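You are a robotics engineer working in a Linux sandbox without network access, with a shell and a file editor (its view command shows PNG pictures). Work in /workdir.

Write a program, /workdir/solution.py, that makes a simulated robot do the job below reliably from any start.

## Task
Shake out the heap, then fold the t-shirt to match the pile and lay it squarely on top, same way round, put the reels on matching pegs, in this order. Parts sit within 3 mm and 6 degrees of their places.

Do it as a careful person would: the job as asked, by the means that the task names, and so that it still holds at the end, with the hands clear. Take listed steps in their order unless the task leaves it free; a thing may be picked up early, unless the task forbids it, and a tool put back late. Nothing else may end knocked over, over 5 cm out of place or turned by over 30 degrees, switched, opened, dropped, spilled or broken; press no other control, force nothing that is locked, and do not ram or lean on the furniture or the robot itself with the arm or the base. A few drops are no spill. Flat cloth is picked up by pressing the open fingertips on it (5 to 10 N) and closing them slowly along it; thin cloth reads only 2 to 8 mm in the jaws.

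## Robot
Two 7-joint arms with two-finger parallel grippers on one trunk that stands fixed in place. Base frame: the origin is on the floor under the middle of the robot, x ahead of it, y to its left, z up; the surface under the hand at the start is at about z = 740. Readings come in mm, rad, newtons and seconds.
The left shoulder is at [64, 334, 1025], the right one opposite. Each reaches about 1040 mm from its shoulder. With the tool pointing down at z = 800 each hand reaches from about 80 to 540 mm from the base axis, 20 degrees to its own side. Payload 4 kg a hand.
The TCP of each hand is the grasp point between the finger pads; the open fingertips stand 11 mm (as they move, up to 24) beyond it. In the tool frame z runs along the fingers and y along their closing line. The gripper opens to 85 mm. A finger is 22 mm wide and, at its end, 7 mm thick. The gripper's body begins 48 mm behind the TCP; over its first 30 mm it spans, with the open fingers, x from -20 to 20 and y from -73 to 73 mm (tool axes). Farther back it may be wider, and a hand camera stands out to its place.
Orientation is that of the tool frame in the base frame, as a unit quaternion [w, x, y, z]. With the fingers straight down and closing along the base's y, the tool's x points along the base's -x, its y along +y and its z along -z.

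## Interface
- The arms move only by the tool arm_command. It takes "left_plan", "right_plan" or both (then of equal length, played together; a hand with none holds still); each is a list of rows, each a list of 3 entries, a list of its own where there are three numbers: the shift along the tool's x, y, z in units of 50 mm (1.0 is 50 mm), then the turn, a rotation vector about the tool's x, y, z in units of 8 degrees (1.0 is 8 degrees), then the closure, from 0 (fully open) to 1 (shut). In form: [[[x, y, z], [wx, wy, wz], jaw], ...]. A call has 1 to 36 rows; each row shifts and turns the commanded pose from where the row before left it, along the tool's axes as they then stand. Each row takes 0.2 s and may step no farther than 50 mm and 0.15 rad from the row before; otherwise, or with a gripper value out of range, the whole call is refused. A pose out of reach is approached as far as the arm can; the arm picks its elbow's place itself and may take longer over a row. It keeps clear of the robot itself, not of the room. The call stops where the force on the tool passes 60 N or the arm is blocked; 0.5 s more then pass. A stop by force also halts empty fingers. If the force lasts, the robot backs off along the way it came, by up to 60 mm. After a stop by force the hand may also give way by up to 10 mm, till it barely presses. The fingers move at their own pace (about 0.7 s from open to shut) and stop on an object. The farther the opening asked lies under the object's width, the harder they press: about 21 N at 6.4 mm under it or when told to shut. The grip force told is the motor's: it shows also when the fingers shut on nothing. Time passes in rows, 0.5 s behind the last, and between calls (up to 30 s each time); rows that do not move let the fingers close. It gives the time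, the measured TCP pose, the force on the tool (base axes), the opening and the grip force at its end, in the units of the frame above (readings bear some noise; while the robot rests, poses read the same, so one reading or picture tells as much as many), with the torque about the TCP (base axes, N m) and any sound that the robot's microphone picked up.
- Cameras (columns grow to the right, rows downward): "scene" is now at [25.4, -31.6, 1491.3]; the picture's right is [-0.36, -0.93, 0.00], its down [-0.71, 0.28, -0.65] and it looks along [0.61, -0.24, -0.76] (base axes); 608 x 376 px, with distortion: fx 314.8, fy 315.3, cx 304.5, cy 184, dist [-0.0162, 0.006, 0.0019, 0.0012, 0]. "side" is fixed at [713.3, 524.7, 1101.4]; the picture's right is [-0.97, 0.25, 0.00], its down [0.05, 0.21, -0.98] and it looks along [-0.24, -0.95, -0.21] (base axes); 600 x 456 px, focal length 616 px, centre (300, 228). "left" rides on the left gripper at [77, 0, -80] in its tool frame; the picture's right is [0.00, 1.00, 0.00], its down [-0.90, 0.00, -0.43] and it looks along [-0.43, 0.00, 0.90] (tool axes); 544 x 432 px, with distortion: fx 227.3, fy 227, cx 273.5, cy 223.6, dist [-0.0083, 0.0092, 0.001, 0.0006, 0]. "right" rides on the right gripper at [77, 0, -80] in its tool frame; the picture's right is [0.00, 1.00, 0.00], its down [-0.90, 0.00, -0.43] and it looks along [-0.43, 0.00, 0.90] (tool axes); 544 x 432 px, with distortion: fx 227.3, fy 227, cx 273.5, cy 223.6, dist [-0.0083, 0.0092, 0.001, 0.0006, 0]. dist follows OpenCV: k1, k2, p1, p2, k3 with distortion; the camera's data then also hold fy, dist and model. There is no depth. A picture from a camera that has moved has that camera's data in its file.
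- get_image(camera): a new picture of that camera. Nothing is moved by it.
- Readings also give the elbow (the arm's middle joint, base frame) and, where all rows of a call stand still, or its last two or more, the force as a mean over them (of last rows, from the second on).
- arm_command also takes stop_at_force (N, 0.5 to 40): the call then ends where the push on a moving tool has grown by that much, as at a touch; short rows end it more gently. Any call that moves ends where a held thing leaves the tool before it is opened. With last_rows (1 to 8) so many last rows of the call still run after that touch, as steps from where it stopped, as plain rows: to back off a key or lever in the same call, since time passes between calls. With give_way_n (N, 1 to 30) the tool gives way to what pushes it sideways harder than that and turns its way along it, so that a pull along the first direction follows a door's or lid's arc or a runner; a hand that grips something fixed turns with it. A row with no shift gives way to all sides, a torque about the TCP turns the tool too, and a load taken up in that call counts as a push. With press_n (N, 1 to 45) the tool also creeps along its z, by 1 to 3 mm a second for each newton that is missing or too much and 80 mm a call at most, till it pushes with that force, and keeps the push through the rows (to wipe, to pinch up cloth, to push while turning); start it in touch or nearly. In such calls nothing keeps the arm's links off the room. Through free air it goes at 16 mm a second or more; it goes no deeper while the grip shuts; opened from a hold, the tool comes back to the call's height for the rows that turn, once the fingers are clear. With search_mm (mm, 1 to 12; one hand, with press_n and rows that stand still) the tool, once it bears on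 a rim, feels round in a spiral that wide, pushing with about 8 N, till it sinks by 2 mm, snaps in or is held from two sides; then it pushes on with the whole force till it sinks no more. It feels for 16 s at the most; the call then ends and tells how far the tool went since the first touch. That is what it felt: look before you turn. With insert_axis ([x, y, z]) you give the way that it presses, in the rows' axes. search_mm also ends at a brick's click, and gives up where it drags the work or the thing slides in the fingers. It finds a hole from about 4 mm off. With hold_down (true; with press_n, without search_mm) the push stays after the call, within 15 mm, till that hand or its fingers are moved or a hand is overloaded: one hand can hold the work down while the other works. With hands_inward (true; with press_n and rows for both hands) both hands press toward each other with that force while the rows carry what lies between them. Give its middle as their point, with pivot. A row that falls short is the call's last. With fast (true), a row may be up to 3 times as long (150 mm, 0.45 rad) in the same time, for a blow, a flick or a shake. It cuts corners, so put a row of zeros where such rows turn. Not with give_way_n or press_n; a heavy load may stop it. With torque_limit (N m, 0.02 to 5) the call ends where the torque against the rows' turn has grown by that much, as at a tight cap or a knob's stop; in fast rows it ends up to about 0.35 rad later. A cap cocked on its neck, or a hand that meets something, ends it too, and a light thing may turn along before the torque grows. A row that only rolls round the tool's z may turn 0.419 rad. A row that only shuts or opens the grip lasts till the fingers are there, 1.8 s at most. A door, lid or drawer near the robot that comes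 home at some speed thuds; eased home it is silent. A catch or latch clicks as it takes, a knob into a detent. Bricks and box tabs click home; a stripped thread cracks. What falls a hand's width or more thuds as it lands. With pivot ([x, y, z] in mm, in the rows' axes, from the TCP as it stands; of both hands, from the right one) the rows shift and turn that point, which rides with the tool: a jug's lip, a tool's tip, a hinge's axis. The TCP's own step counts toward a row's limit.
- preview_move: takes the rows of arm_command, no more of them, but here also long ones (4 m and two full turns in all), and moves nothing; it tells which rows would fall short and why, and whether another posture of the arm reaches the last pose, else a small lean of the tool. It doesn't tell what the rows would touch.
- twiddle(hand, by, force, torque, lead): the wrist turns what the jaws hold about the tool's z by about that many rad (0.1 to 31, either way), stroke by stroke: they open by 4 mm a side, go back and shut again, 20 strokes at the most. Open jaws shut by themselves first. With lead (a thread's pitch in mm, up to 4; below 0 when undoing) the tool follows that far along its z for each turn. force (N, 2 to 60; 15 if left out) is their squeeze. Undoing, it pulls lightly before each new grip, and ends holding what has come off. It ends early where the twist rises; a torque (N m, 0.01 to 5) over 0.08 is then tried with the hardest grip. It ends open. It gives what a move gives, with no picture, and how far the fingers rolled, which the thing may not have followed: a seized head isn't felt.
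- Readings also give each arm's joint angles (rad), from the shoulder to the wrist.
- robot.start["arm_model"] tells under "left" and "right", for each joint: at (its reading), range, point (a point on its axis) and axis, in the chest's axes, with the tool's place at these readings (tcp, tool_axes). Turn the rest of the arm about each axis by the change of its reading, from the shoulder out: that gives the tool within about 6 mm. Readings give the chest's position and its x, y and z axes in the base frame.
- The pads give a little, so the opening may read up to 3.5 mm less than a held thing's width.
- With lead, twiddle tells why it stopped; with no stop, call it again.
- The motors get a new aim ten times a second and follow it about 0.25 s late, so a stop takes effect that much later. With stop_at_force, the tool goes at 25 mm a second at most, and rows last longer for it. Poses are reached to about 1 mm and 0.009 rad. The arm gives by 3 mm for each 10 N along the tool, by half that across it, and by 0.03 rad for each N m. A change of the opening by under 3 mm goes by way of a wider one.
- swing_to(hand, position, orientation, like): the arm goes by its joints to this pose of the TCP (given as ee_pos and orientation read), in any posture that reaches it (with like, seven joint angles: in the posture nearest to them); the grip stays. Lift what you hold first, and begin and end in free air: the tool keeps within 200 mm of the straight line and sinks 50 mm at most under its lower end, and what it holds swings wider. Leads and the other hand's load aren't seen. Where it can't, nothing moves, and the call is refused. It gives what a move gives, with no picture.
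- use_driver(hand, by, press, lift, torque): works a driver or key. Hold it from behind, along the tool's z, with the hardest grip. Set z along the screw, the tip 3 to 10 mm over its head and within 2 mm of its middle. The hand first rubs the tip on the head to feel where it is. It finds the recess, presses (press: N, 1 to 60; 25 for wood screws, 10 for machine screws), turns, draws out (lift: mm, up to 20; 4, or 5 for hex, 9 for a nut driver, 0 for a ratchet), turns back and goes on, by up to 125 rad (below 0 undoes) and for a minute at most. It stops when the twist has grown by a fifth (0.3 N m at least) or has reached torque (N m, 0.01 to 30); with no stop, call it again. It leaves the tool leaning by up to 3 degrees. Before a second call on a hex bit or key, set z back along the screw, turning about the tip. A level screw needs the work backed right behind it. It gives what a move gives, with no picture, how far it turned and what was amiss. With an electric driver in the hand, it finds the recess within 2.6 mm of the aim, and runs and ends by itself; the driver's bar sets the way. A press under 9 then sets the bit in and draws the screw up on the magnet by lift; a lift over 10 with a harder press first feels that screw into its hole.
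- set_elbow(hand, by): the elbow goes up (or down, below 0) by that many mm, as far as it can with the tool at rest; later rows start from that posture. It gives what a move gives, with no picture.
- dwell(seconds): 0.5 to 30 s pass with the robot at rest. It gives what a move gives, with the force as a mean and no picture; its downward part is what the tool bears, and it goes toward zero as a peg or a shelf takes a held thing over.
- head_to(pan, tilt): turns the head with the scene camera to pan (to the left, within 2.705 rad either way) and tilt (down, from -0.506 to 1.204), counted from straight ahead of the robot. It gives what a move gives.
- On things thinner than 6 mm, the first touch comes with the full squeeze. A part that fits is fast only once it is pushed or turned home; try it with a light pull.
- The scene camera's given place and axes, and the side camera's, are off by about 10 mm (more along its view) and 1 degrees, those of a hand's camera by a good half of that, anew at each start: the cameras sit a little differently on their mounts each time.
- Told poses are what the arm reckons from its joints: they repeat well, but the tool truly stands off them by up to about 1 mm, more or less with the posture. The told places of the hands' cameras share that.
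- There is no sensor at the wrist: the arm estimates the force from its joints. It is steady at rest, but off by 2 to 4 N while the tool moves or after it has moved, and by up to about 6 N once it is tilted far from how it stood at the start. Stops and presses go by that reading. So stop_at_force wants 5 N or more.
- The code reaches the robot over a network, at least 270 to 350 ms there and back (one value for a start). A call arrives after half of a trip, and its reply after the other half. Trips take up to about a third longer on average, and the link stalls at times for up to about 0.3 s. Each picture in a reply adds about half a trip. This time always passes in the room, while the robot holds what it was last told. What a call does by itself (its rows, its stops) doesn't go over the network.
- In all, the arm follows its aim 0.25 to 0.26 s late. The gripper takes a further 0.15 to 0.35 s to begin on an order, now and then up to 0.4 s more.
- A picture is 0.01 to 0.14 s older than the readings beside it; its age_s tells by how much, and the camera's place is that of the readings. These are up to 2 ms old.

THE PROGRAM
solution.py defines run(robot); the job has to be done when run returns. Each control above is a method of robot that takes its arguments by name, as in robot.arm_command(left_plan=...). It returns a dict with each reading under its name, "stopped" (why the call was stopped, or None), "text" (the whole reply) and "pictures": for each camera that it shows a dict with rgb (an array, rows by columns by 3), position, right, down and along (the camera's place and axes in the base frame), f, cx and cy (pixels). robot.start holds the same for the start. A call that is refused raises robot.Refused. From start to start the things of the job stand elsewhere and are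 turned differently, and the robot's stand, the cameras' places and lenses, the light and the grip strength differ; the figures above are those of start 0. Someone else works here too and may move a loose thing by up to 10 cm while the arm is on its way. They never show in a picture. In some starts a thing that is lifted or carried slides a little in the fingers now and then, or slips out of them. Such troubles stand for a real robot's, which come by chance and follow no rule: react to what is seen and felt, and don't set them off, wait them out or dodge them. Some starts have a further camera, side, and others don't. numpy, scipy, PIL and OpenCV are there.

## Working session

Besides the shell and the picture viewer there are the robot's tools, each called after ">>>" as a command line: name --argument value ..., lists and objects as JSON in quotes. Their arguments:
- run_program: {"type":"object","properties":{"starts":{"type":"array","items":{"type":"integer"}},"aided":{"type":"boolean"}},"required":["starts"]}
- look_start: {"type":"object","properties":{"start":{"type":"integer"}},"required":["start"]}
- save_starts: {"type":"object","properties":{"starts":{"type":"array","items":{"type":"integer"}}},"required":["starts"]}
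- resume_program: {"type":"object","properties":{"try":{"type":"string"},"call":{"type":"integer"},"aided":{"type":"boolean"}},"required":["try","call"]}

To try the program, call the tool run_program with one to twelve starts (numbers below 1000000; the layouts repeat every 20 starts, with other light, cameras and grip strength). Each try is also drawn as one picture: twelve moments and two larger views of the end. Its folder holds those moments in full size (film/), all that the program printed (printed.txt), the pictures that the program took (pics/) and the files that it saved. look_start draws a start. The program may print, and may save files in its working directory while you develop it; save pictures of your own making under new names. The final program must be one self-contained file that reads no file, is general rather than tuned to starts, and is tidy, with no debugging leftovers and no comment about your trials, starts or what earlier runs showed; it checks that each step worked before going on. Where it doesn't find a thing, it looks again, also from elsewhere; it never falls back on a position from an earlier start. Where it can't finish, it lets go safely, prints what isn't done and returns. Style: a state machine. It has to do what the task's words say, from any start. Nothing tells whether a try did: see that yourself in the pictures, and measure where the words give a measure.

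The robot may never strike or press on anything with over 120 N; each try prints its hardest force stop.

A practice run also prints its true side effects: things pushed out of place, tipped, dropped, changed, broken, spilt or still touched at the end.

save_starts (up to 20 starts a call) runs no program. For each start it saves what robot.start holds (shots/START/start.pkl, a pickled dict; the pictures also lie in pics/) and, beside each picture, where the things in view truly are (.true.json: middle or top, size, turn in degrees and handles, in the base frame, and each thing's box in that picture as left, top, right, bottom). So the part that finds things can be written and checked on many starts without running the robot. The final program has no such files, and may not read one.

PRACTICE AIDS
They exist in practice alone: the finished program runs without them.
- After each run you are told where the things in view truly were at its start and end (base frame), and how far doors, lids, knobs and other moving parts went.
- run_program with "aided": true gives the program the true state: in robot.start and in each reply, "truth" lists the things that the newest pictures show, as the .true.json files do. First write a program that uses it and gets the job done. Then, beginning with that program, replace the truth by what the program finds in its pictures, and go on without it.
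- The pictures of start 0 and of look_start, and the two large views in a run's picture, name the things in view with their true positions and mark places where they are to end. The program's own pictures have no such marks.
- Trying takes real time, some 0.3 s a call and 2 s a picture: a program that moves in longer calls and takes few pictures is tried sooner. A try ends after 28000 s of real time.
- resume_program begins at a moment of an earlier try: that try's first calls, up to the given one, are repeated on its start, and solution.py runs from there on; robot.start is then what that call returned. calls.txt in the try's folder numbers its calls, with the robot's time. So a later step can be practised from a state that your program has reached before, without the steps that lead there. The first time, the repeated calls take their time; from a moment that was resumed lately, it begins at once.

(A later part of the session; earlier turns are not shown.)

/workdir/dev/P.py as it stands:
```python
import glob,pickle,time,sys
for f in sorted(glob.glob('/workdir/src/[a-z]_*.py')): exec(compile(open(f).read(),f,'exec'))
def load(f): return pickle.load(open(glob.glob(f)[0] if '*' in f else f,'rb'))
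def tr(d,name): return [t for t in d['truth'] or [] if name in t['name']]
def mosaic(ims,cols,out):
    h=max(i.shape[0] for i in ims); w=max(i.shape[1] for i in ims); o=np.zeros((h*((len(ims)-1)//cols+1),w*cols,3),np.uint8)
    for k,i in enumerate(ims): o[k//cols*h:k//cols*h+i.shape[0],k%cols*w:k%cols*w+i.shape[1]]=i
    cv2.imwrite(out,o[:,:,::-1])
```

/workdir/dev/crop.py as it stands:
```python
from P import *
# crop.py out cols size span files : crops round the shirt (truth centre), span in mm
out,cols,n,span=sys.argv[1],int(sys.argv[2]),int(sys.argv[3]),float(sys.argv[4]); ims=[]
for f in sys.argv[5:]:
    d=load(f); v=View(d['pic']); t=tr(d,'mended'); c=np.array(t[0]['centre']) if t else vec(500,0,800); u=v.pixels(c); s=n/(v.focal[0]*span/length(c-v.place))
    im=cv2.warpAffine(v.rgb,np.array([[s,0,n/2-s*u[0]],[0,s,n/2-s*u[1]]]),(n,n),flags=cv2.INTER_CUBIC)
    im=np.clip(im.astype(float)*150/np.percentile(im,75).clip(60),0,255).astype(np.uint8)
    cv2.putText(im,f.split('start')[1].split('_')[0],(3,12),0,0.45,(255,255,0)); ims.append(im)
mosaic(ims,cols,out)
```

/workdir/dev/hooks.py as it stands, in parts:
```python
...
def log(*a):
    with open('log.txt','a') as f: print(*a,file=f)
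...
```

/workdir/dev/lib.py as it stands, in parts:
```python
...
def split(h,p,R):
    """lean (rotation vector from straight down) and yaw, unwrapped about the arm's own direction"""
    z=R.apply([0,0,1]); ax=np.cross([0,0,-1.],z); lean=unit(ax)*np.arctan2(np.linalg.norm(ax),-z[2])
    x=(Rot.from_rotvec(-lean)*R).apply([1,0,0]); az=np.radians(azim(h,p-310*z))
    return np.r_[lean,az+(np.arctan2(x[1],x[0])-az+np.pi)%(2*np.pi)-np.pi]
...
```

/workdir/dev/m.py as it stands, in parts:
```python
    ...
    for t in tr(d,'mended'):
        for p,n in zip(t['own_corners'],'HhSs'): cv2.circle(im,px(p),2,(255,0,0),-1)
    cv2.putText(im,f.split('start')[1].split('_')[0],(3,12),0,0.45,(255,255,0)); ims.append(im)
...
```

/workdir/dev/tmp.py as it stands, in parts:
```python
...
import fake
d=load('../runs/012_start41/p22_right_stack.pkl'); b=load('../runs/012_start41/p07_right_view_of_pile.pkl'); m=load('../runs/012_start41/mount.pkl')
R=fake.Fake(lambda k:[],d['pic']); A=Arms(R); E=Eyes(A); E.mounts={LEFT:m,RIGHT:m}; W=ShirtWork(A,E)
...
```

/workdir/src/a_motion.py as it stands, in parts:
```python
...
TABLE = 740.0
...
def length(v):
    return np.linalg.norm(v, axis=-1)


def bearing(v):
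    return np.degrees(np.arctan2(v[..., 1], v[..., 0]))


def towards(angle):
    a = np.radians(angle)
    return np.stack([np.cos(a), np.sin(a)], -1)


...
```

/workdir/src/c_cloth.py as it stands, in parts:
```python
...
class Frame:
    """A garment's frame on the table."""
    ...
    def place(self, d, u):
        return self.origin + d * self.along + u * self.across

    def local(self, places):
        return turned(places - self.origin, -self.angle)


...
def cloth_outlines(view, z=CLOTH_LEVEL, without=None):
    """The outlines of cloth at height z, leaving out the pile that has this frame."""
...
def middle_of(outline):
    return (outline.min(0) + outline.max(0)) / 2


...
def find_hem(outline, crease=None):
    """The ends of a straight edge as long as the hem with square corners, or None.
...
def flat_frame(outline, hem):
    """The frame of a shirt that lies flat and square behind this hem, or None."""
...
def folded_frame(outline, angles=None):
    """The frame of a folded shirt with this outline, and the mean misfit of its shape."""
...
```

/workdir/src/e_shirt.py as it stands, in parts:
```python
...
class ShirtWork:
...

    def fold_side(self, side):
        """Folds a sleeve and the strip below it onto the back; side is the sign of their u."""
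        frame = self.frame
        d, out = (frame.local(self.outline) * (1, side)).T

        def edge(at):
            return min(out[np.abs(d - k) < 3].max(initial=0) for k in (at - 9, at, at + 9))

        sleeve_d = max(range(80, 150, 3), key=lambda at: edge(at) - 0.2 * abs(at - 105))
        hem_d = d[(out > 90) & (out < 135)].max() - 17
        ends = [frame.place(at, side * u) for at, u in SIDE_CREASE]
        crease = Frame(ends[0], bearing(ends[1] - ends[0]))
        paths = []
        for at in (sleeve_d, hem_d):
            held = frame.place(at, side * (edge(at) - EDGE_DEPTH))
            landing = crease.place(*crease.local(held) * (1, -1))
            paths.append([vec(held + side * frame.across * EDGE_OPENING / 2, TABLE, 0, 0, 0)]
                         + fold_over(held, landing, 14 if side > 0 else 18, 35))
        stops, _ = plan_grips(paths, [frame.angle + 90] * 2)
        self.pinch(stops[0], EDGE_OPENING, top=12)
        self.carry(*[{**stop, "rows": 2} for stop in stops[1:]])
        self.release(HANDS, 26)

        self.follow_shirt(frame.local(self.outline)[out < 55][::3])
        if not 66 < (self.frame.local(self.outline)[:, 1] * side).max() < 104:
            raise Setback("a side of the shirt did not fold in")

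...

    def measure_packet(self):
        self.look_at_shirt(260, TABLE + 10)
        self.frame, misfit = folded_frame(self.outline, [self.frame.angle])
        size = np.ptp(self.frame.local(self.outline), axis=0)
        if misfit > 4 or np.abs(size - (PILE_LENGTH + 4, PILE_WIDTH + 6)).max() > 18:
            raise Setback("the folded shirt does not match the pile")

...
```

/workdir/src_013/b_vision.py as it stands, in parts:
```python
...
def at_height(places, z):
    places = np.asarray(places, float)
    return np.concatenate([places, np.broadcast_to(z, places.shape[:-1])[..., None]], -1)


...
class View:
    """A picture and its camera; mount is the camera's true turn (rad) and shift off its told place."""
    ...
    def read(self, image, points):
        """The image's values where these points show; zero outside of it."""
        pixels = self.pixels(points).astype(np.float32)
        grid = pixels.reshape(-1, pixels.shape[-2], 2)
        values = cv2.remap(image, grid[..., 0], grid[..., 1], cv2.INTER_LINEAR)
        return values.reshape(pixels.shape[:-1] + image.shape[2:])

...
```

View /tmp/a.png

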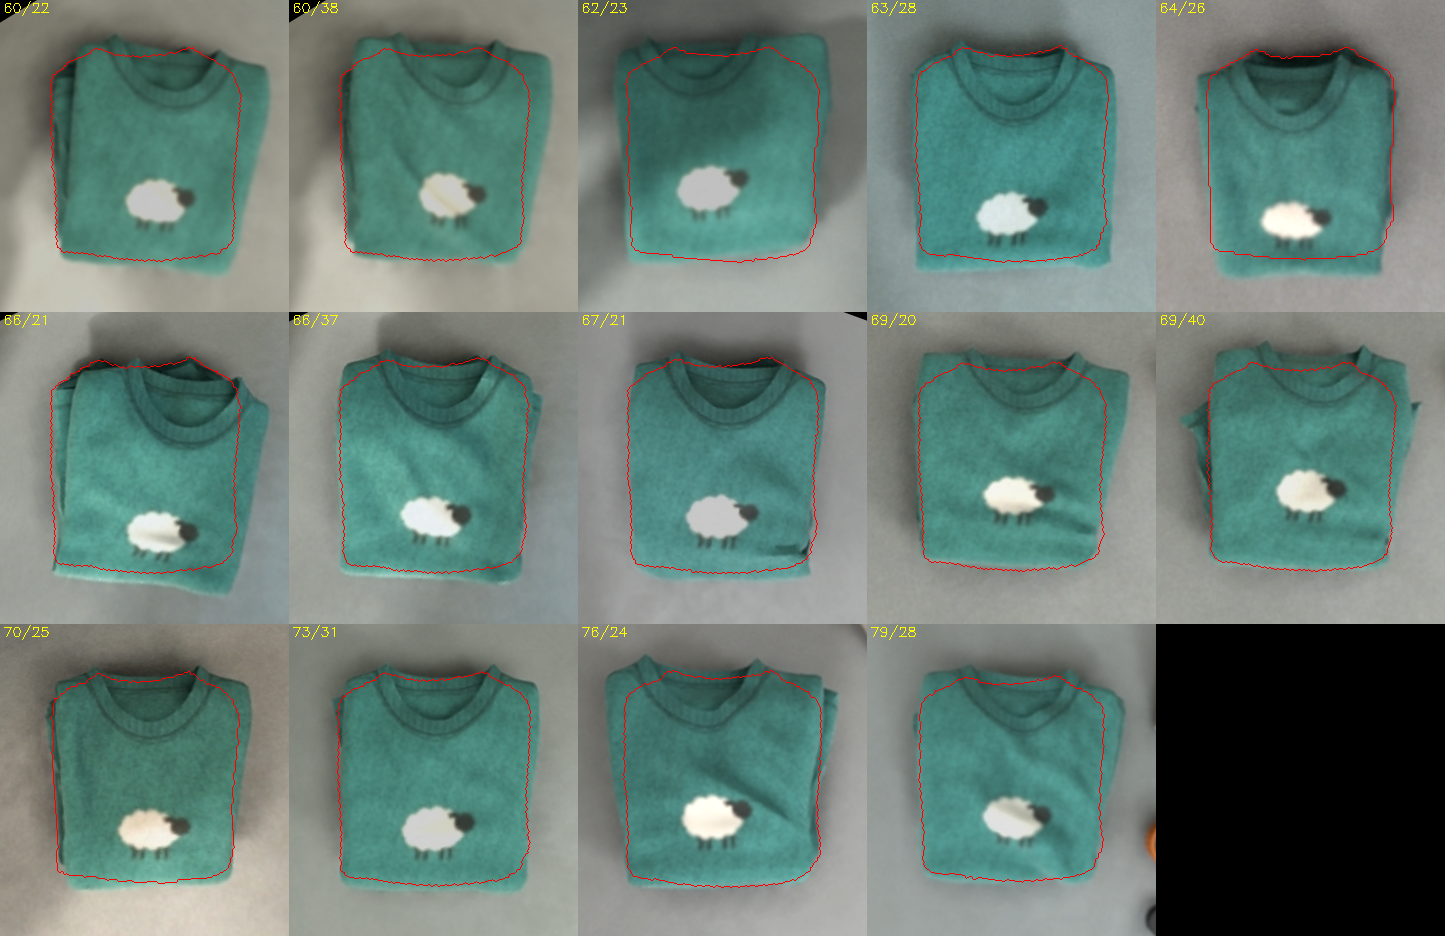

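```bash
cd /workdir/dev; cat > stages.py <<'EOF'
from P import *
import os
# stages.py out dirs : flat, side 1, side 2, patted, packet in the flat shirt's frame
rows=[];res=1.45
for dd in sys.argv[2:]:
  fs=sorted(glob.glob(dd+'/p*_right_*.pkl'),key=lambda f:int(os.path.basename(f)[1:].split('_')[0])); m=load(dd+'/mount.pkl')
  for i,f in enumerate(fs):
    if 'measure_packet' in f and 'measure_packet' not in fs[i-1]:
        j=i
        while 'fold_side' in fs[j-1] or 'pat_' in fs[j-1]: j-=1
        seq=fs[j-1:i+1]; seq=[seq[0]]+seq[-4:]
        v=View(load(seq[0])['pic'],m); o=min(cloth_outlines(v),key=lambda o:length(middle_of(o)-(500,-70))); F=flat_frame(o,find_hem(o)); col=[]
        for k,g in enumerate(seq):
            d=load(g); v=View(d['pic'],m); W=(235,235,125,125,125)[k]; W2=(235,125,125,125,125)[k]
            D,U=np.meshgrid(np.arange(-20,410,res),np.arange(W2,-W,-res),indexing='ij'); im=v.read(v.rgb,at_height(F.place(D[...,None],U[...,None]),TABLE+(4,5,7,7,12)[k]))
            im=np.clip(im.astype(float)*170/np.percentile(im,75).clip(60),0,255).astype(np.uint8)
            for u in(-90,0,90): im[::4,int((W2-u)/res)]=(255,0,0)
            for dd_ in(0,199): im[int((dd_+20)/res),::4]=(255,0,0)
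            for t in tr(d,'mended'):
                cv2.putText(im,f"{t['top_z']-740:.0f}",(3,290),0,0.45,(255,255,0))
                for p in F.local(np.array(t['own_corners'])[:,:2]): cv2.circle(im,(int((W2-p[1])/res),int((p[0]+20)/res)),2,(255,255,0),-1)
            col.append(im)
        im=np.hstack(col); cv2.putText(im,dd.split('start')[1],(3,12),0,0.45,(255,255,0)); rows.append(im)
mosaic(rows,1,sys.argv[1])
EOF
python3 stages.py /tmp/a.png ../runs/015_start6{0,2,6}; python3 stages.py /tmp/b.png ../runs/015_start{63,69,73,76}
```

```text
(no output)
```

View /tmp/a.png

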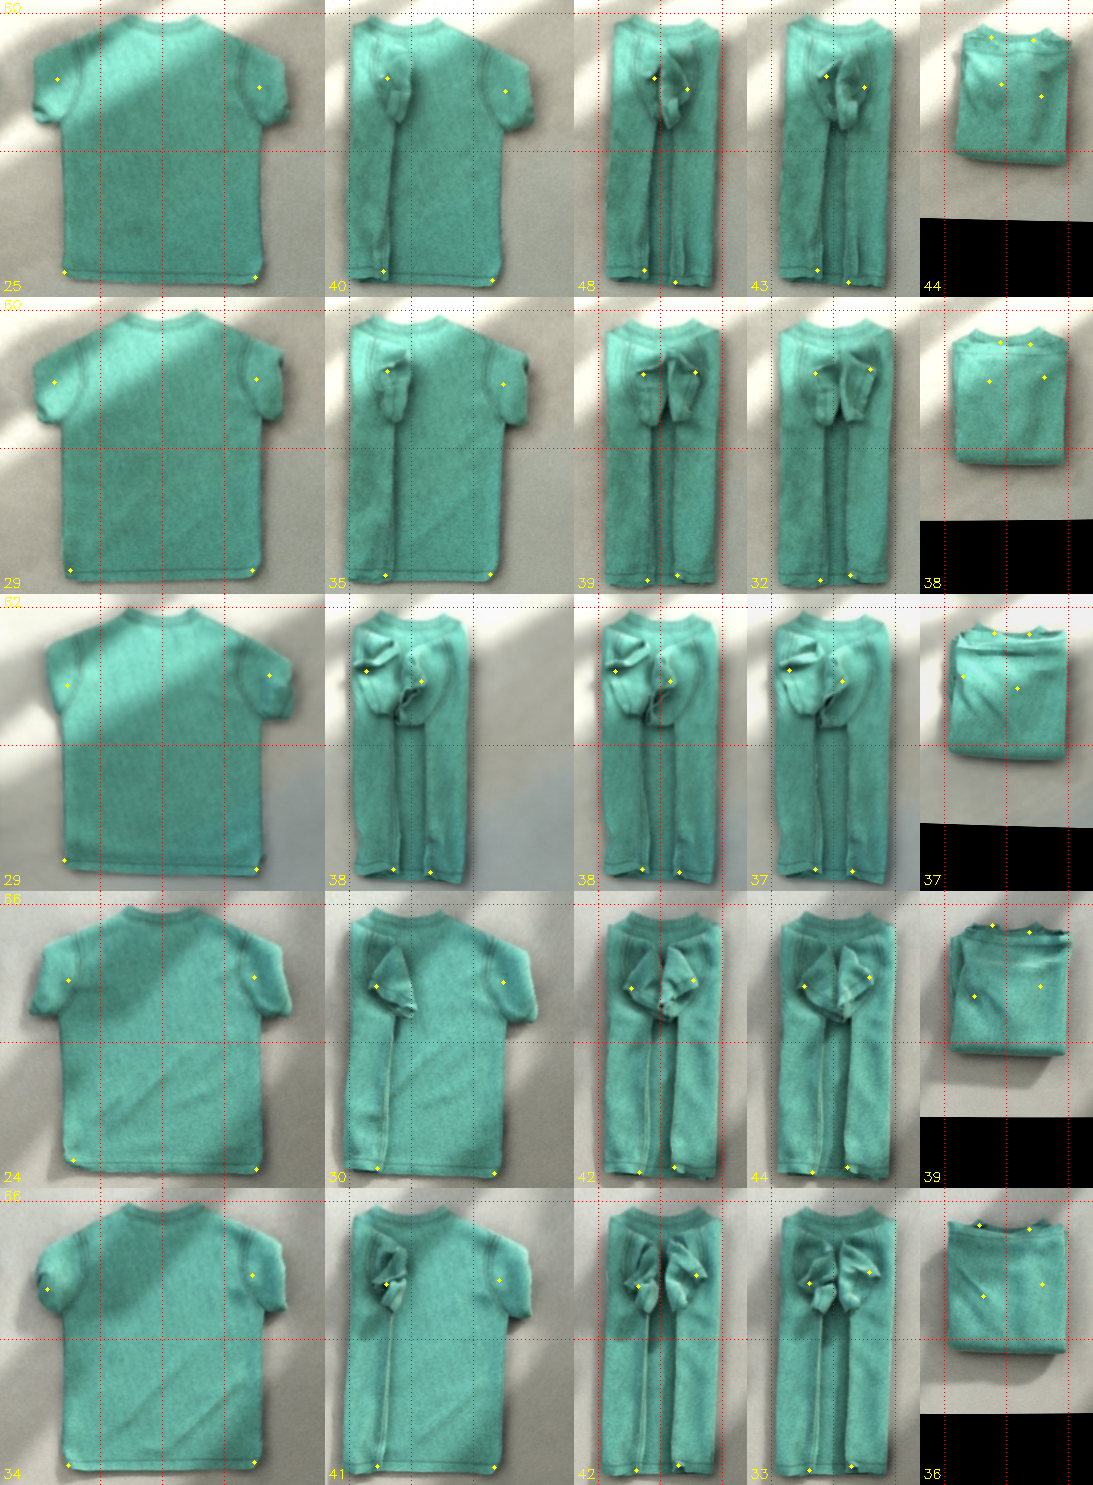

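View /tmp/b.png

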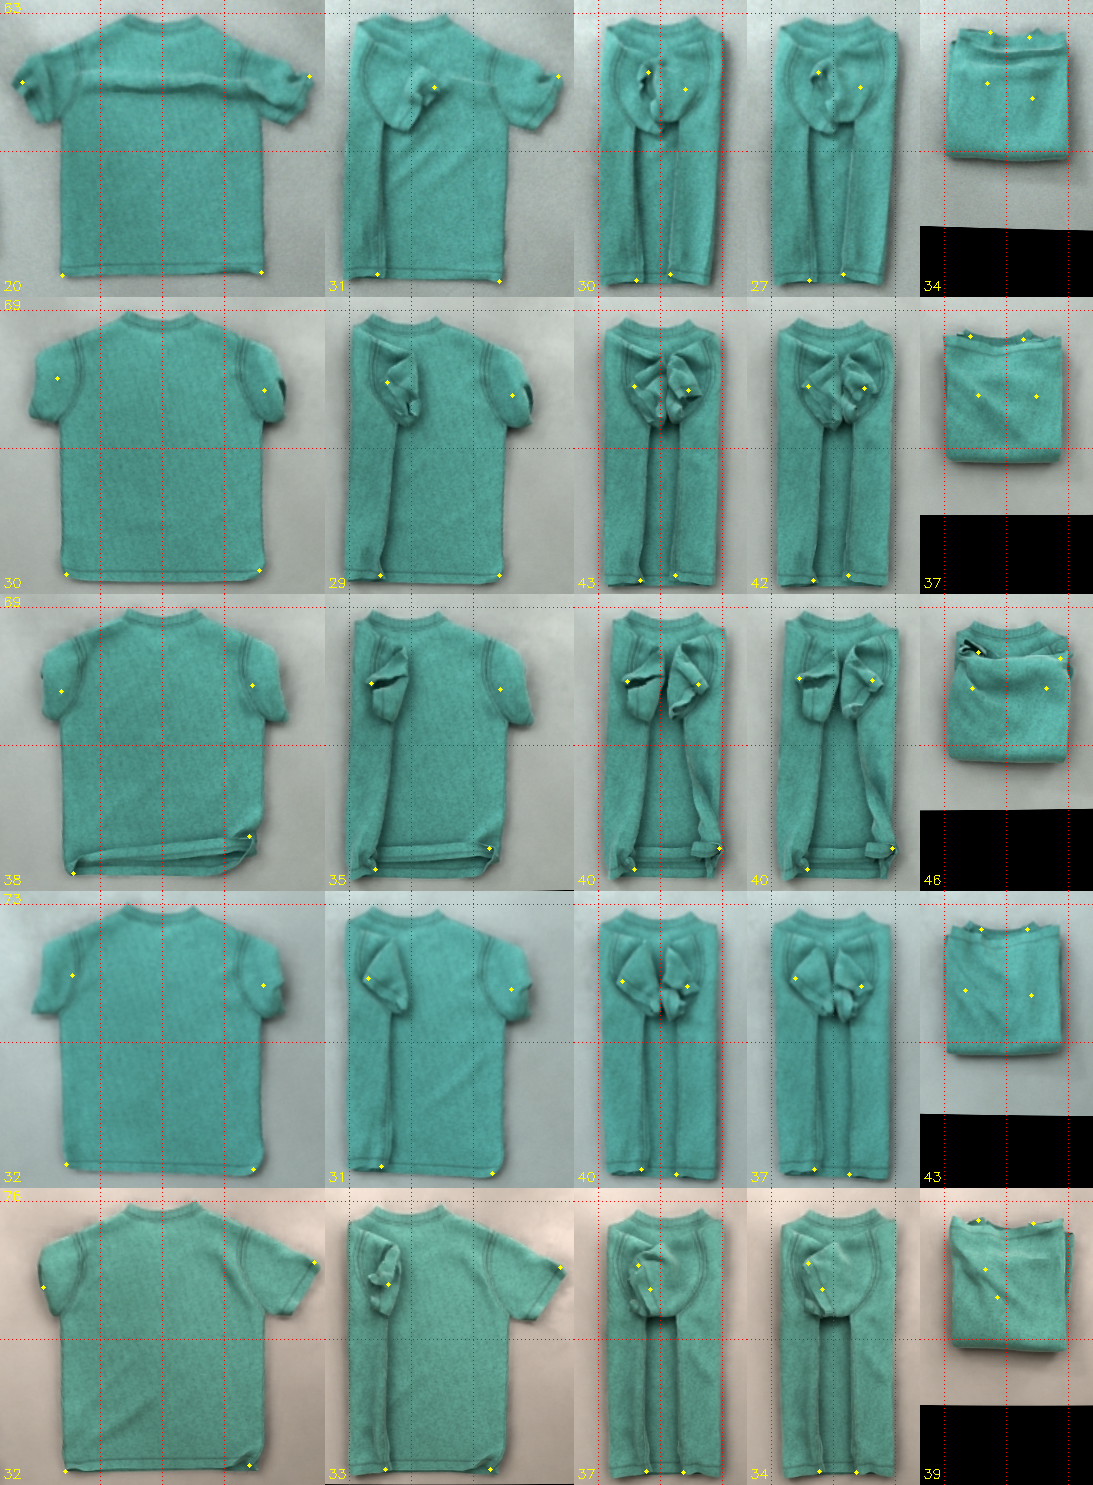

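```bash
cd /workdir; for s in 60 66; do awk '/==stack/{p=1} /==check_stack/{p=0} p' runs/015_start$s/log.txt | cut -c1-230; done
```

```text
==stack
#158 t=442.9 R1646 travel<pinch r:517,-151,878 w85.3 F1,-1,-1 e-0  | 341,-61,746 344,-122,749 424,-134,753 408,-76,760 330,-93,742 o0.25 z784
#159 t=448.7 R1651 travel<pinch l:507,-16,877 w85.3 F0,0,-2 e0  | 341,-61,746 344,-122,749 424,-134,753 408,-76,760 330,-93,742 o0.25 z784
#160 t=450.3 R1652 pinch<stack l:508,-16,794 w60.5 F0,2,-3 e1 r:517,-152,795 w59.9 F2,0,-3 e0  | 341,-61,746 344,-122,749 424,-134,753 408,-76,760 330,-93,742 o0.25 z784
#161 t=452.8 R1663 pinch<stack l:509,-16,769 w60.5 F-3,-1,-1 e2 stopped in row 3 (left hand): F by as much as was asked; the c | 341,-61,746 344,-122,749 424,-134,753 408,-76,760 330,-93,742 o0.26 z784
#162 t=454.9 R1678 pinch<stack r:517,-152,767 w60.5 F4,2,2 e0  | 341,-61,746 344,-122,749 424,-134,752 409,-76,760 330,-93,742 o0.26 z783
#163 t=457.4 R1706 pinch<stack l:510,-16,768 w7.6 F4,1,8 e2 r:519,-152,768 w8.1 F0,0,16 e0  | 357,-64,751 361,-129,753 435,-135,751 419,-79,763 339,-96,742 o0.25 z780
#164 t=464.9 R1797 carry<stack l:344,308,813 w7.3 F4,3,9 e-13 r:377,180,814 w6.5 F0,0,-2 e15  | 467,370,790 512,255,792 468,245,800 456,323,791 519,315,777 o0.27 z815
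#165 t=467.9 R1833 set_opening<release l:346,307,815 w30.0 F0,2,0 e-13 r:377,180,814 w30.5 F0,-1,-2 e15  | 470,371,789 513,255,790 469,246,800 458,323,792 521,314,774 o0.27 z816
#166 t=470.4 R1852 release<stack l:305,293,928 w30.0 F-1,4,-2 e-9 r:339,159,934 w30.5 F-3,0,-1 e-1  | 453,376,788 511,258,789 465,248,800 441,326,789 506,330,782 o0.29 z814
==stack
#308 t=868.2 R3272 travel<pinch r:521,-158,878 w85.3 F0,0,-3 e-0  | 350,-86,744 353,-130,747 402,-150,749 406,-69,755 337,-96,742 o0.26 z778
#309 t=874.0 R3278 travel<pinch l:516,-24,877 w85.3 F-2,1,-1 e0  | 350,-86,744 353,-130,747 402,-150,749 406,-69,755 337,-96,742 o0.26 z778
#310 t=875.7 R3280 pinch<stack l:516,-24,794 w60.5 F-1,0,-2 e1 r:521,-158,794 w60.5 F2,1,-3 e0  | 350,-86,744 353,-130,747 402,-150,749 406,-69,755 337,-96,742 o0.26 z778
#311 t=878.1 R3293 pinch<stack l:516,-24,769 w60.5 F-3,2,2 e2 stopped in row 3 (left hand): F by as much as was asked; the c | 350,-86,744 353,-130,747 402,-150,749 407,-69,755 337,-96,742 o0.26 z778
#312 t=880.2 R3309 pinch<stack r:521,-157,768 w60.5 F2,0,2 e0  | 350,-86,744 353,-130,747 402,-150,749 407,-69,755 337,-96,742 o0.26 z777
#313 t=882.8 R3333 pinch<stack l:518,-24,768 w7.3 F1,4,10 e2 r:521,-156,768 w8.9 F-2,2,14 e0  | 369,-82,747 371,-134,753 411,-151,750 423,-70,757 345,-96,742 o0.26 z778
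#314 t=890.4 R3397 carry<stack l:347,307,816 w6.5 F4,0,9 e-13 r:376,181,813 w6.5 F0,1,0 e16  | 485,346,786 513,255,789 492,241,797 460,339,791 522,313,773 o0.27 z816
#315 t=892.8 R3417 set_opening<release l:347,307,818 w30.5 F0,2,0 e-13 r:377,181,813 w29.7 F-2,-1,0 e16  | 485,346,785 514,255,788 494,242,797 461,339,791 522,313,770 o0.27 z815
#316 t=895.4 R3431 release<stack l:309,290,932 w30.5 F2,4,0 e-13 r:338,160,934 w29.7 F-3,0,-2 e-1  | 485,346,786 514,255,788 492,242,797 459,340,791 516,323,778 o0.29 z816
==stack
#145 t=396.7 R1635 travel<pinch r:519,-154,878 w85.3 F0,-1,0 e0  | 336,-67,745 347,-121,746 425,-137,753 439,-41,751 339,-84,742 o0.27 z779
#146 t=402.9 R1639 travel<pinch l:514,-14,877 w85.3 F-2,0,-2 e1  | 336,-67,745 347,-121,746 425,-137,753 439,-41,751 339,-84,742 o0.27 z779
#147 t=404.5 R1641 pinch<stack l:513,-14,794 w60.3 F-2,-1,0 e2 r:519,-154,795 w60.3 F0,-1,0 e-1  | 336,-67,745 347,-121,746 425,-137,753 439,-41,751 339,-84,742 o0.27 z779
#148 t=406.8 R1651 pinch<stack l:514,-14,770 w60.3 F-4,-2,-1 e2 stopped in row 3 (left hand): F by as much as was asked; the c | 337,-66,745 347,-121,746 425,-137,753 440,-41,751 339,-83,742 o0.27 z778
#149 t=408.8 R1666 pinch<stack r:519,-154,767 w60.3 F1,-1,3 e-0  | 337,-66,745 348,-121,746 425,-137,753 440,-41,751 339,-83,742 o0.27 z778
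#150 t=411.2 R1694 pinch<stack l:515,-13,768 w8.1 F-1,0,10 e2 r:519,-153,768 w7.2 F-3,-2,20 e-1  | 353,-67,745 365,-127,747 439,-139,752 453,-42,751 352,-88,742 o0.25 z777
#151 t=418.6 R1793 carry<stack l:347,315,815 w8.1 F1,-1,10 e-10 r:373,181,813 w6.7 F2,2,2 e8  | 490,349,784 504,262,789 459,233,790 408,328,797 512,315,782 o0.25 z816
#152 t=421.6 R1837 set_opening<release l:349,315,818 w29.6 F-2,0,0 e-10 r:373,180,812 w29.6 F1,0,1 e8  | 491,349,784 505,262,788 460,233,790 410,327,797 514,313,781 o0.26 z817
#153 t=423.9 R1856 release<stack l:304,305,929 w29.6 F-2,-1,-2 e-6 r:333,167,934 w29.6 F1,0,0 e5  | 473,354,788 500,266,788 456,235,790 389,327,797 487,333,785 o0.29 z812
==stack
#295 t=820.7 R3320 travel<pinch r:523,-153,878 w85.3 F-1,-2,0 e-0  | 341,-50,748 349,-123,746 428,-140,757 444,-54,751 342,-94,742 o0.27 z776
#296 t=827.0 R3327 travel<pinch l:514,-9,877 w84.7 F-2,-1,-2 e1  | 341,-50,748 349,-123,746 428,-140,757 444,-54,751 342,-94,742 o0.27 z776
#297 t=828.7 R3328 pinch<stack l:514,-10,794 w60.0 F-3,-1,-3 e2 r:522,-154,795 w60.3 F0,0,0 e0  | 341,-50,748 349,-123,746 428,-140,757 444,-54,751 342,-94,742 o0.27 z776
#298 t=831.1 R3342 pinch<stack l:514,-10,769 w60.0 F-3,0,2 e2 stopped in row 3 (left hand): F by as much as was asked; the c | 341,-50,748 349,-123,746 428,-140,757 444,-54,751 342,-94,742 o0.27 z776
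#299 t=833.1 R3356 pinch<stack r:523,-154,767 w60.3 F0,-1,3 e0  | 341,-50,748 349,-123,747 429,-140,756 444,-54,751 342,-94,742 o0.27 z775
#300 t=835.5 R3382 pinch<stack l:516,-10,768 w7.2 F-2,0,8 e2 r:523,-151,768 w6.7 F-2,0,18 e-0  | 361,-48,748 367,-129,751 444,-138,756 455,-56,751 353,-94,742 o0.25 z777
#301 t=842.9 R3447 carry<stack l:346,316,815 w7.2 F0,-3,9 e-13 r:372,178,812 w6.1 F1,3,2 e8  | 474,355,788 505,250,787 454,228,791 413,310,795 519,298,782 o0.28 z812
#302 t=845.5 R3468 set_opening<release l:346,315,817 w29.9 F-3,0,2 e-13 r:372,178,811 w29.9 F0,0,1 e8  | 476,354,787 506,250,786 455,229,791 415,309,795 521,297,782 o0.28 z816
#303 t=848.5 R3481 release<stack l:307,304,930 w29.9 F-3,-1,-1 e-9 r:332,166,933 w29.9 F0,0,0 e5  | 472,355,789 506,250,786 454,229,791 410,309,795 509,307,782 o0.29 z813
```

```bash
cd /workdir/dev; cat > an15.py <<'EOF'
from P import *
import re
for dd in sys.argv[1:]:
    L=open(dd+'/log.txt').read().split('\n'); ends=[l for l in L if l.startswith('END')]; k=0
    for i,l in enumerate(L):
        if 'carry<stack' in l and 'carry<stack' not in L[i+1] and k<len(ends):
            T=max(eval(ends[k][ends[k].rindex('[(['):]),key=lambda t:t[0][2]); k+=1; F=Frame(T[0][:2],T[1]-90); out=''
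            j=i
            while not L[j].startswith('=='):
                if '|' in L[j]:
                    pts=np.array([[float(x) for x in p.split(',')] for p in L[j].split('| ')[1].split()[:5]]); q=F.local(pts[:,:2])
                    if j==i: q0=q; out+=f'neck {q[4].round()} z{pts[4,2]:.0f} mean4 {q[:4].mean(0).round()}'
                    else: out+=f' -> {(q-q0)[4].round()} {(q-q0)[:4].mean(0).round()}'
                    out+=' z'+L[j].split(' z')[-1]
                j+=1
            print(dd[-2:],np.round(T[0][:2]),round(T[1]+90),out,re.findall(r'[lr]:\d+,-?\d+,(\d+) w([\d.]+)',l))
EOF
python3 an15.py ../runs/015*
```

```text
60 [426. 274.] 23 neck [-102.   -1.] z777 mean4 [-55.  -3.] z815 -> [-1.  2.] [-2.  0.] z816 -> [  6. -19.] [ 6. -7.] z814 [('813', '7.3'), ('814', '6.5')]
60 [426. 274.] 23 neck [-104.    2.] z773 mean4 [-65.   4.] z816 -> [0. 0.] [-1.  0.] z815 -> [  2. -12.] [-0. -0.] z816 [('816', '6.5'), ('813', '6.5')]
62 [545. 290.] -3 neck [-103.   11.] z776 mean4 [-61. -27.] z817 -> [-0.  2.] [-1. -0.] z820 -> [-0.  9.] [-1.  1.] z821 [('817', '4.0'), ('812', '8.0')]
63 [496. 260.] -7 neck [-92.  -7.] z783 mean4 [-47.  -6.] z820 -> [-2. -1.] [-1. -1.] z816 -> [3. 8.] [1. 1.] z811 [('819', '7.6'), ('813', '6.8')]
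64 [434. 281.] 1 neck [-104.    5.] z777 mean4 [-55. -15.] z816 -> [-1.  1.] [-2.  1.] z815 -> [23.  5.] [13.  6.] z814 [('815', '6.8'), ('812', '6.8')]
66 [423. 273.] 18 neck [-98. -12.] z782 mean4 [-46.  -6.] z816 -> [-1.  3.] [-1.  1.] z817 -> [ 18. -25.] [ 9. -6.] z812 [('815', '8.1'), ('813', '6.7')]
66 [423. 273.] 18 neck [-99.   6.] z782 mean4 [-41.  -0.] z812 -> [-2.  2.] [-1.  1.] z816 -> [  7. -12.] [ 1. -0.] z813 [('815', '7.2'), ('812', '6.1')]
67 [441. 268.] -30 neck [-88. -10.] z783 mean4 [-34.   4.] z821 -> [-4.  0.] [-2. -0.] z822 -> [-1.  4.] [-1.  0.] z818 [('819', '7.2'), ('814', '7.5')]
69 [556. 352.] 24 neck [-99. -11.] z780 mean4 [-52.  -7.] z817 -> [-2.  1.] [-1.  1.] z814 -> [-3.  1.] [-1.  1.] z816 [('819', '7.0'), ('812', '6.7')]
69 [556. 352.] 24 neck [-107.   -9.] z773 mean4 [-45.  -7.] z814 -> [ 1. -0.] [-1.  0.] z817 -> [ 1. -0.] [-1.  0.] z814 [('816', '6.7'), ('812', '7.0')]
70 [441. 283.] 5 neck [-97.  -2.] z782 mean4 [-57.  -0.] z817 -> [-3.  1.] [-1.  0.] z819 -> [2. 2.] [1. 1.] z813 [('816', '6.7'), ('812', '6.5')]
73 [523. 342.] 17 neck [-92.  -5.] z782 mean4 [-42.  -8.] z816 -> [-1.  2.] [-1.  1.] z817 -> [0. 1.] [0. 1.] z812 [('817', '7.2'), ('811', '7.2')]
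76 [660. 331.] 34 neck [-96.  21.] z782 mean4 [-57. -13.] z816 -> [0. 0.] [0. 0.] z818 -> [0. 0.] [0. 0.] z816 [('818', '6.9'), ('815', '6.9')]
79 [610. 389.] -7 neck [-96.  -2.] z782 mean4 [-45. -12.] z813 -> [-2.  1.] [-1.  1.] z815 -> [-2. -2.] [-0.  0.] z814 [('818', '7.0'), ('812', '5.8')]
```

```bash
cd /workdir/dev; cat > tmp.py <<'EOF'
from P import *
for dd in sorted(glob.glob('../runs/015*')):
  for f in sorted(glob.glob(dd+'/check*.pkl'),key=lambda f:int(f.split('check')[1][:-4])):
    bare,outline,o,a=load(f); P,_=folded_frame(bare,[a]); F,mis=folded_frame(outline,[P.angle]); k=int(f.split('check')[1][:-4])
    w=lambda L:[int(np.ptp(L[abs(L[:,0]-d)<5,1])) for d in (35,60,100,140,175)]
    g=[x for x in sorted(glob.glob(dd+'/p*measure_packet*')) if int(x.split('/p')[-1][:2])<k][-1]; v=View(load(g)['pic'],load(dd+'/mount.pkl')); oo=min(cloth_outlines(v,TABLE+10),key=lambda o:length(middle_of(o)-(420,-70))); G,m2=folded_frame(oo,[0])
    print(dd[-2:],k,'pile',w(P.local(bare)),'packet',w(G.local(oo)),int(np.ptp(G.local(oo)[:,0])),round(m2,1),'stack',w(F.local(outline)),int(np.ptp(F.local(outline)[:,0])))
EOF
python3 tmp.py; python3 crop.py /tmp/a.png 5 300 300 ../runs/015*/p*_right_side.pkl
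```

```text
60 22 pile [168, 170, 166, 161, 159] packet [158, 156, 156, 156, 162] 196 3.3 stack [185, 193, 182, 169, 161] 205
60 38 pile [168, 170, 166, 161, 159] packet [168, 164, 162, 158, 158] 200 2.5 stack [181, 186, 178, 169, 161] 201
62 23 pile [172, 171, 168, 166, 164] packet [168, 170, 170, 166, 170] 194 1.3 stack [192, 192, 181, 172, 170] 201
63 28 pile [171, 172, 170, 167, 163] packet [172, 176, 178, 176, 180] 192 2.7 stack [181, 183, 181, 176, 173] 204
64 26 pile [166, 168, 164, 164, 158] packet [168, 162, 162, 160, 160] 197 2.8 stack [174, 176, 167, 161, 150] 207
66 21 pile [168, 170, 167, 165, 161] packet [176, 173, 168, 164, 166] 192 1.9 stack [194, 188, 180, 169, 165] 209
66 37 pile [168, 170, 166, 165, 161] packet [172, 174, 170, 168, 168] 195 1.4 stack [182, 179, 172, 164, 162] 203
67 21 pile [171, 171, 168, 166, 162] packet [169, 168, 166, 164, 166] 194 1.4 stack [172, 175, 166, 162, 158] 204
69 20 pile [167, 168, 165, 162, 158] packet [170, 168, 168, 168, 168] 191 1.4 stack [190, 191, 178, 168, 158] 192
69 40 pile [166, 167, 165, 162, 159] packet [168, 170, 176, 174, 172] 204 2.2 stack [175, 196, 184, 172, 157] 202
70 25 pile [164, 166, 162, 158, 156] packet [166, 164, 159, 160, 158] 195 2.7 stack [180, 180, 166, 156, 152] 197
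73 31 pile [173, 173, 171, 169, 165] packet [168, 170, 168, 164, 166] 192 1.2 stack [184, 179, 172, 165, 166] 202
76 24 pile [177, 178, 176, 172, 171] packet [178, 174, 172, 166, 166] 192 2.2 stack [208, 204, 190, 174, 173] 208
79 28 pile [164, 166, 164, 161, 158] packet [176, 172, 172, 168, 166] 191 1.6 stack [183, 187, 177, 162, 157] 193
```

View /tmp/a.png

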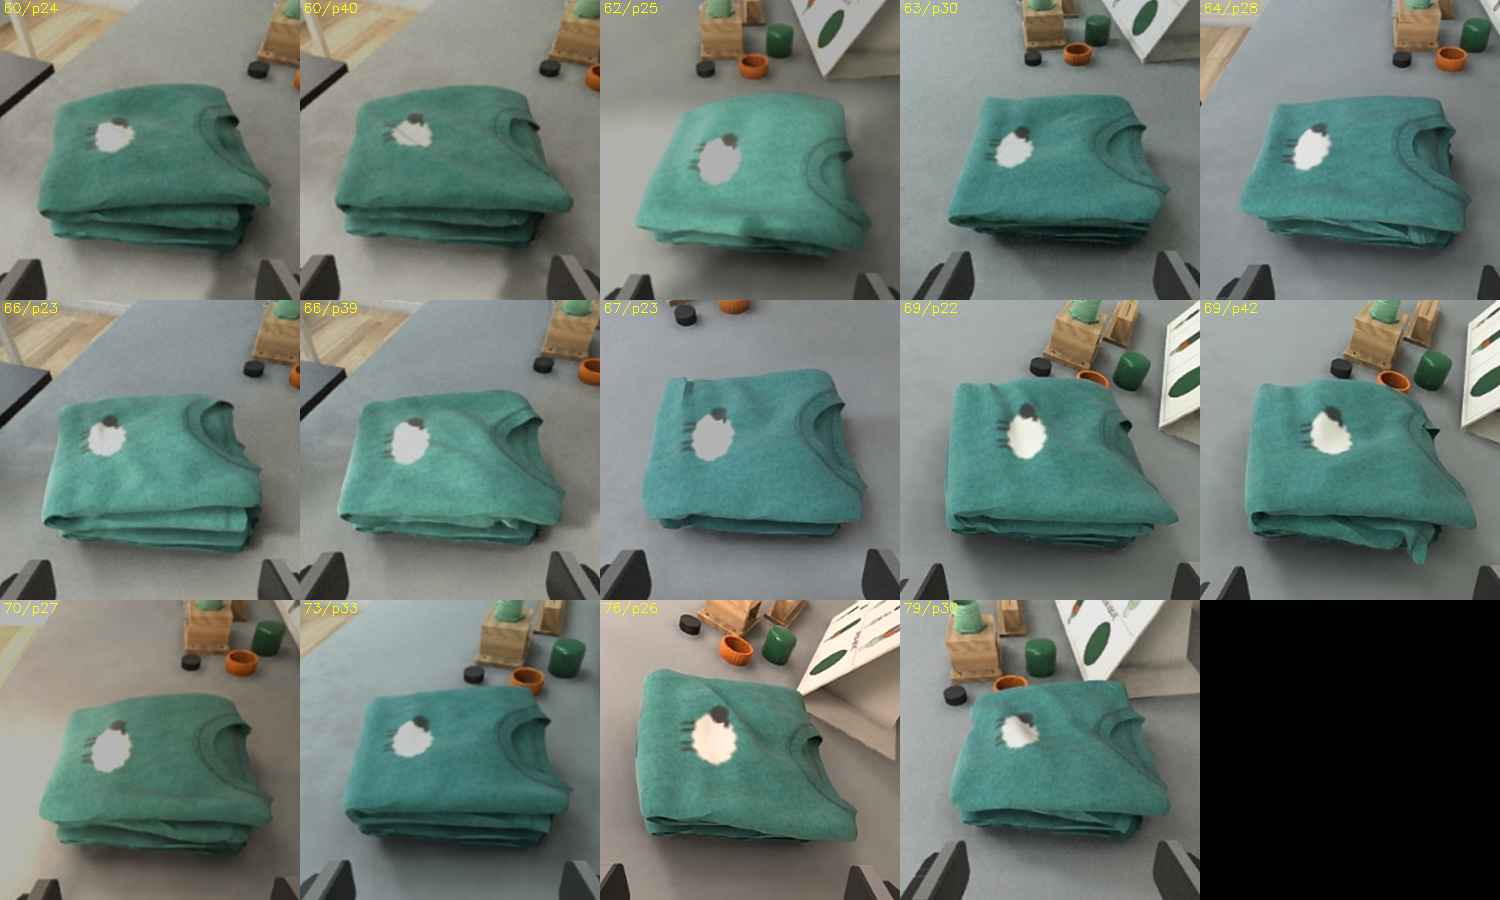

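```bash
cd /workdir/dev; cat > flats.py <<'EOF'
from P import *
import os
ims=[]
for dd in sys.argv[2:]:
  fs=sorted(glob.glob(dd+'/p*_right_*.pkl'),key=lambda f:int(os.path.basename(f)[1:].split('_')[0])); m=load(dd+'/mount.pkl')
  for i,f in enumerate(fs):
    if 'fold_side' in f and 'fold_side' not in fs[i-1]:
        v=View(load(fs[i-1])['pic'],m); o=min(cloth_outlines(v),key=lambda o:length(middle_of(o)-(500,-70))); h=find_hem(o)
        if h is None: continue
        F=Frame(h.mean(0)-385*towards(bearing(h[1]-h[0])-90),bearing(h[1]-h[0])-90); G=flat_frame(o,h); F=G or F; L=F.local(o); dm=np.median(L[(L[:,0]>300)&(abs(L[:,1])<80),0])
        cor=[length(L-(dm,s*141)).min() for s in(1,-1)]; side=L[(L[:,0]>190)&(L[:,0]<350)]
        D,U=np.meshgrid(np.arange(-10,400,2.),np.arange(200,-200,-2.),indexing='ij'); P3=at_height(F.place(D[...,None],U[...,None]),744)
        g=np.log(v.read(v.colour,P3)[...,1]+5); r=cv2.GaussianBlur(g,(0,0),4)-cv2.GaussianBlur(g,(0,0),1.3); body=(D>150)&(D<dm-24)&(abs(U)<120)
        s=f"{dd[-2:]} {cor[0]:.0f} {cor[1]:.0f} {np.abs(abs(side[:,1])-139).max():.0f} {np.percentile(r[body],99.5):.2f}"; print(s,G is not None,round(dm),end=' | ')
        im=v.read(v.rgb,P3); im=np.clip(im.astype(float)*150/np.percentile(im,75).clip(60),0,255).astype(np.uint8); cv2.putText(im,s,(3,12),0,0.45,(255,255,0)); ims.append(im)
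mosaic(ims,7,sys.argv[1])
EOF
python3 flats.py /tmp/a.png ../runs/011* ../runs/012* ../runs/015*
```

```text
40 15 7 9 0.11 True 381 | 41 10 2 8 0.03 True 389 | 43 5 5 6 0.06 True 384 | 45 11 4 8 0.07 True 386 | 47 10 2 9 0.03 True 388 | 48 8 5 9 0.03 True 391 | 51 3 5 7 0.05 True 392 | 52 6 5 5 0.03 True 387 | 54 1 4 10 0.05 True 387 | 59 1 8 9 0.03 True 391 | 60 10 6 7 0.03 True 390 | 60 4 11 7 0.03 True 390 | 62 11 4 7 0.04 True 386 | 63 1 3 9 0.03 True 377 | 64 4 8 8 0.04 True 389 | 66 12 4 9 0.05 True 387 | 66 7 9 7 0.06 True 388 | 67 7 9 12 0.03 True 389 | 69 8 8 8 0.03 True 392 | 69 6 30 9 0.17 True 387 | 70 4 5 10 0.03 True 389 | 73 10 6 8 0.02 True 388 | 76 3 5 9 0.05 True 387 | 79 9 13 6 0.05 True 390 | 
```

View /tmp/a.png

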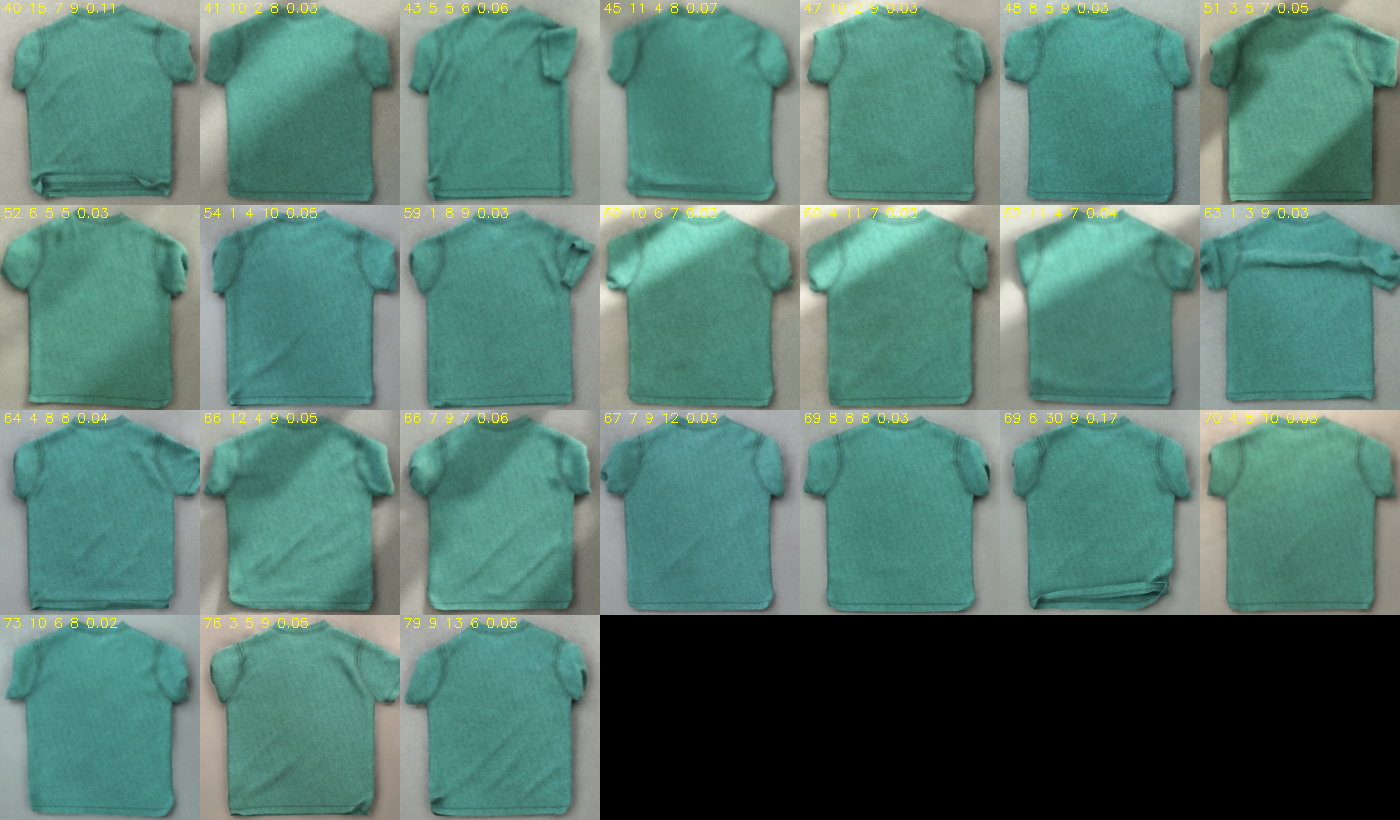

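```bash
cd /workdir/dev; python3 m.py /tmp/a.png 6 2.6 220:800:-400:240 ../runs/015_start75/p*_right_{shake,hang}*; ls ../runs/015_start75/p*_right_{shake,hang}* | xargs -n1 basename | tr '\n' ' '; python3 m.py /tmp/b.png 6 2.6 220:800:-400:240 $(ls ../runs/015_start79/p*_right_{shake,hang}*);  ls ../runs/015_start79/p*_right_{shake,hang}* | xargs -n1 basename | tr '\n' ' '
```

```text
p09_right_shake_by_top.pkl p10_right_shake_by_one_tip.pkl p11_right_shake_by_two_tips.pkl p12_right_shake_by_two_tips.pkl p13_right_shake_by_one_tip.pkl p14_right_shake_by_two_tips.pkl p15_right_shake_by_one_tip.pkl p16_right_shake_by_top.pkl p17_right_shake_by_one_tip.pkl p18_right_shake_by_two_tips.pkl p19_right_shake_by_two_tips.pkl p21_right_hang_by_hem.pkl p22_right_shake_by_two_tips.pkl p09_right_shake_by_top.pkl p10_right_shake_by_one_tip.pkl p11_right_shake_by_two_tips.pkl p12_right_shake_by_two_tips.pkl p13_right_shake_by_two_tips.pkl p14_right_shake_by_two_tips.pkl p15_right_shake_by_one_tip.pkl p16_right_shake_by_two_tips.pkl p17_right_shake_by_one_tip.pkl p18_right_shake_by_two_tips.pkl p19_right_shake_by_two_tips.pkl p21_right_hang_by_hem.pkl 
```

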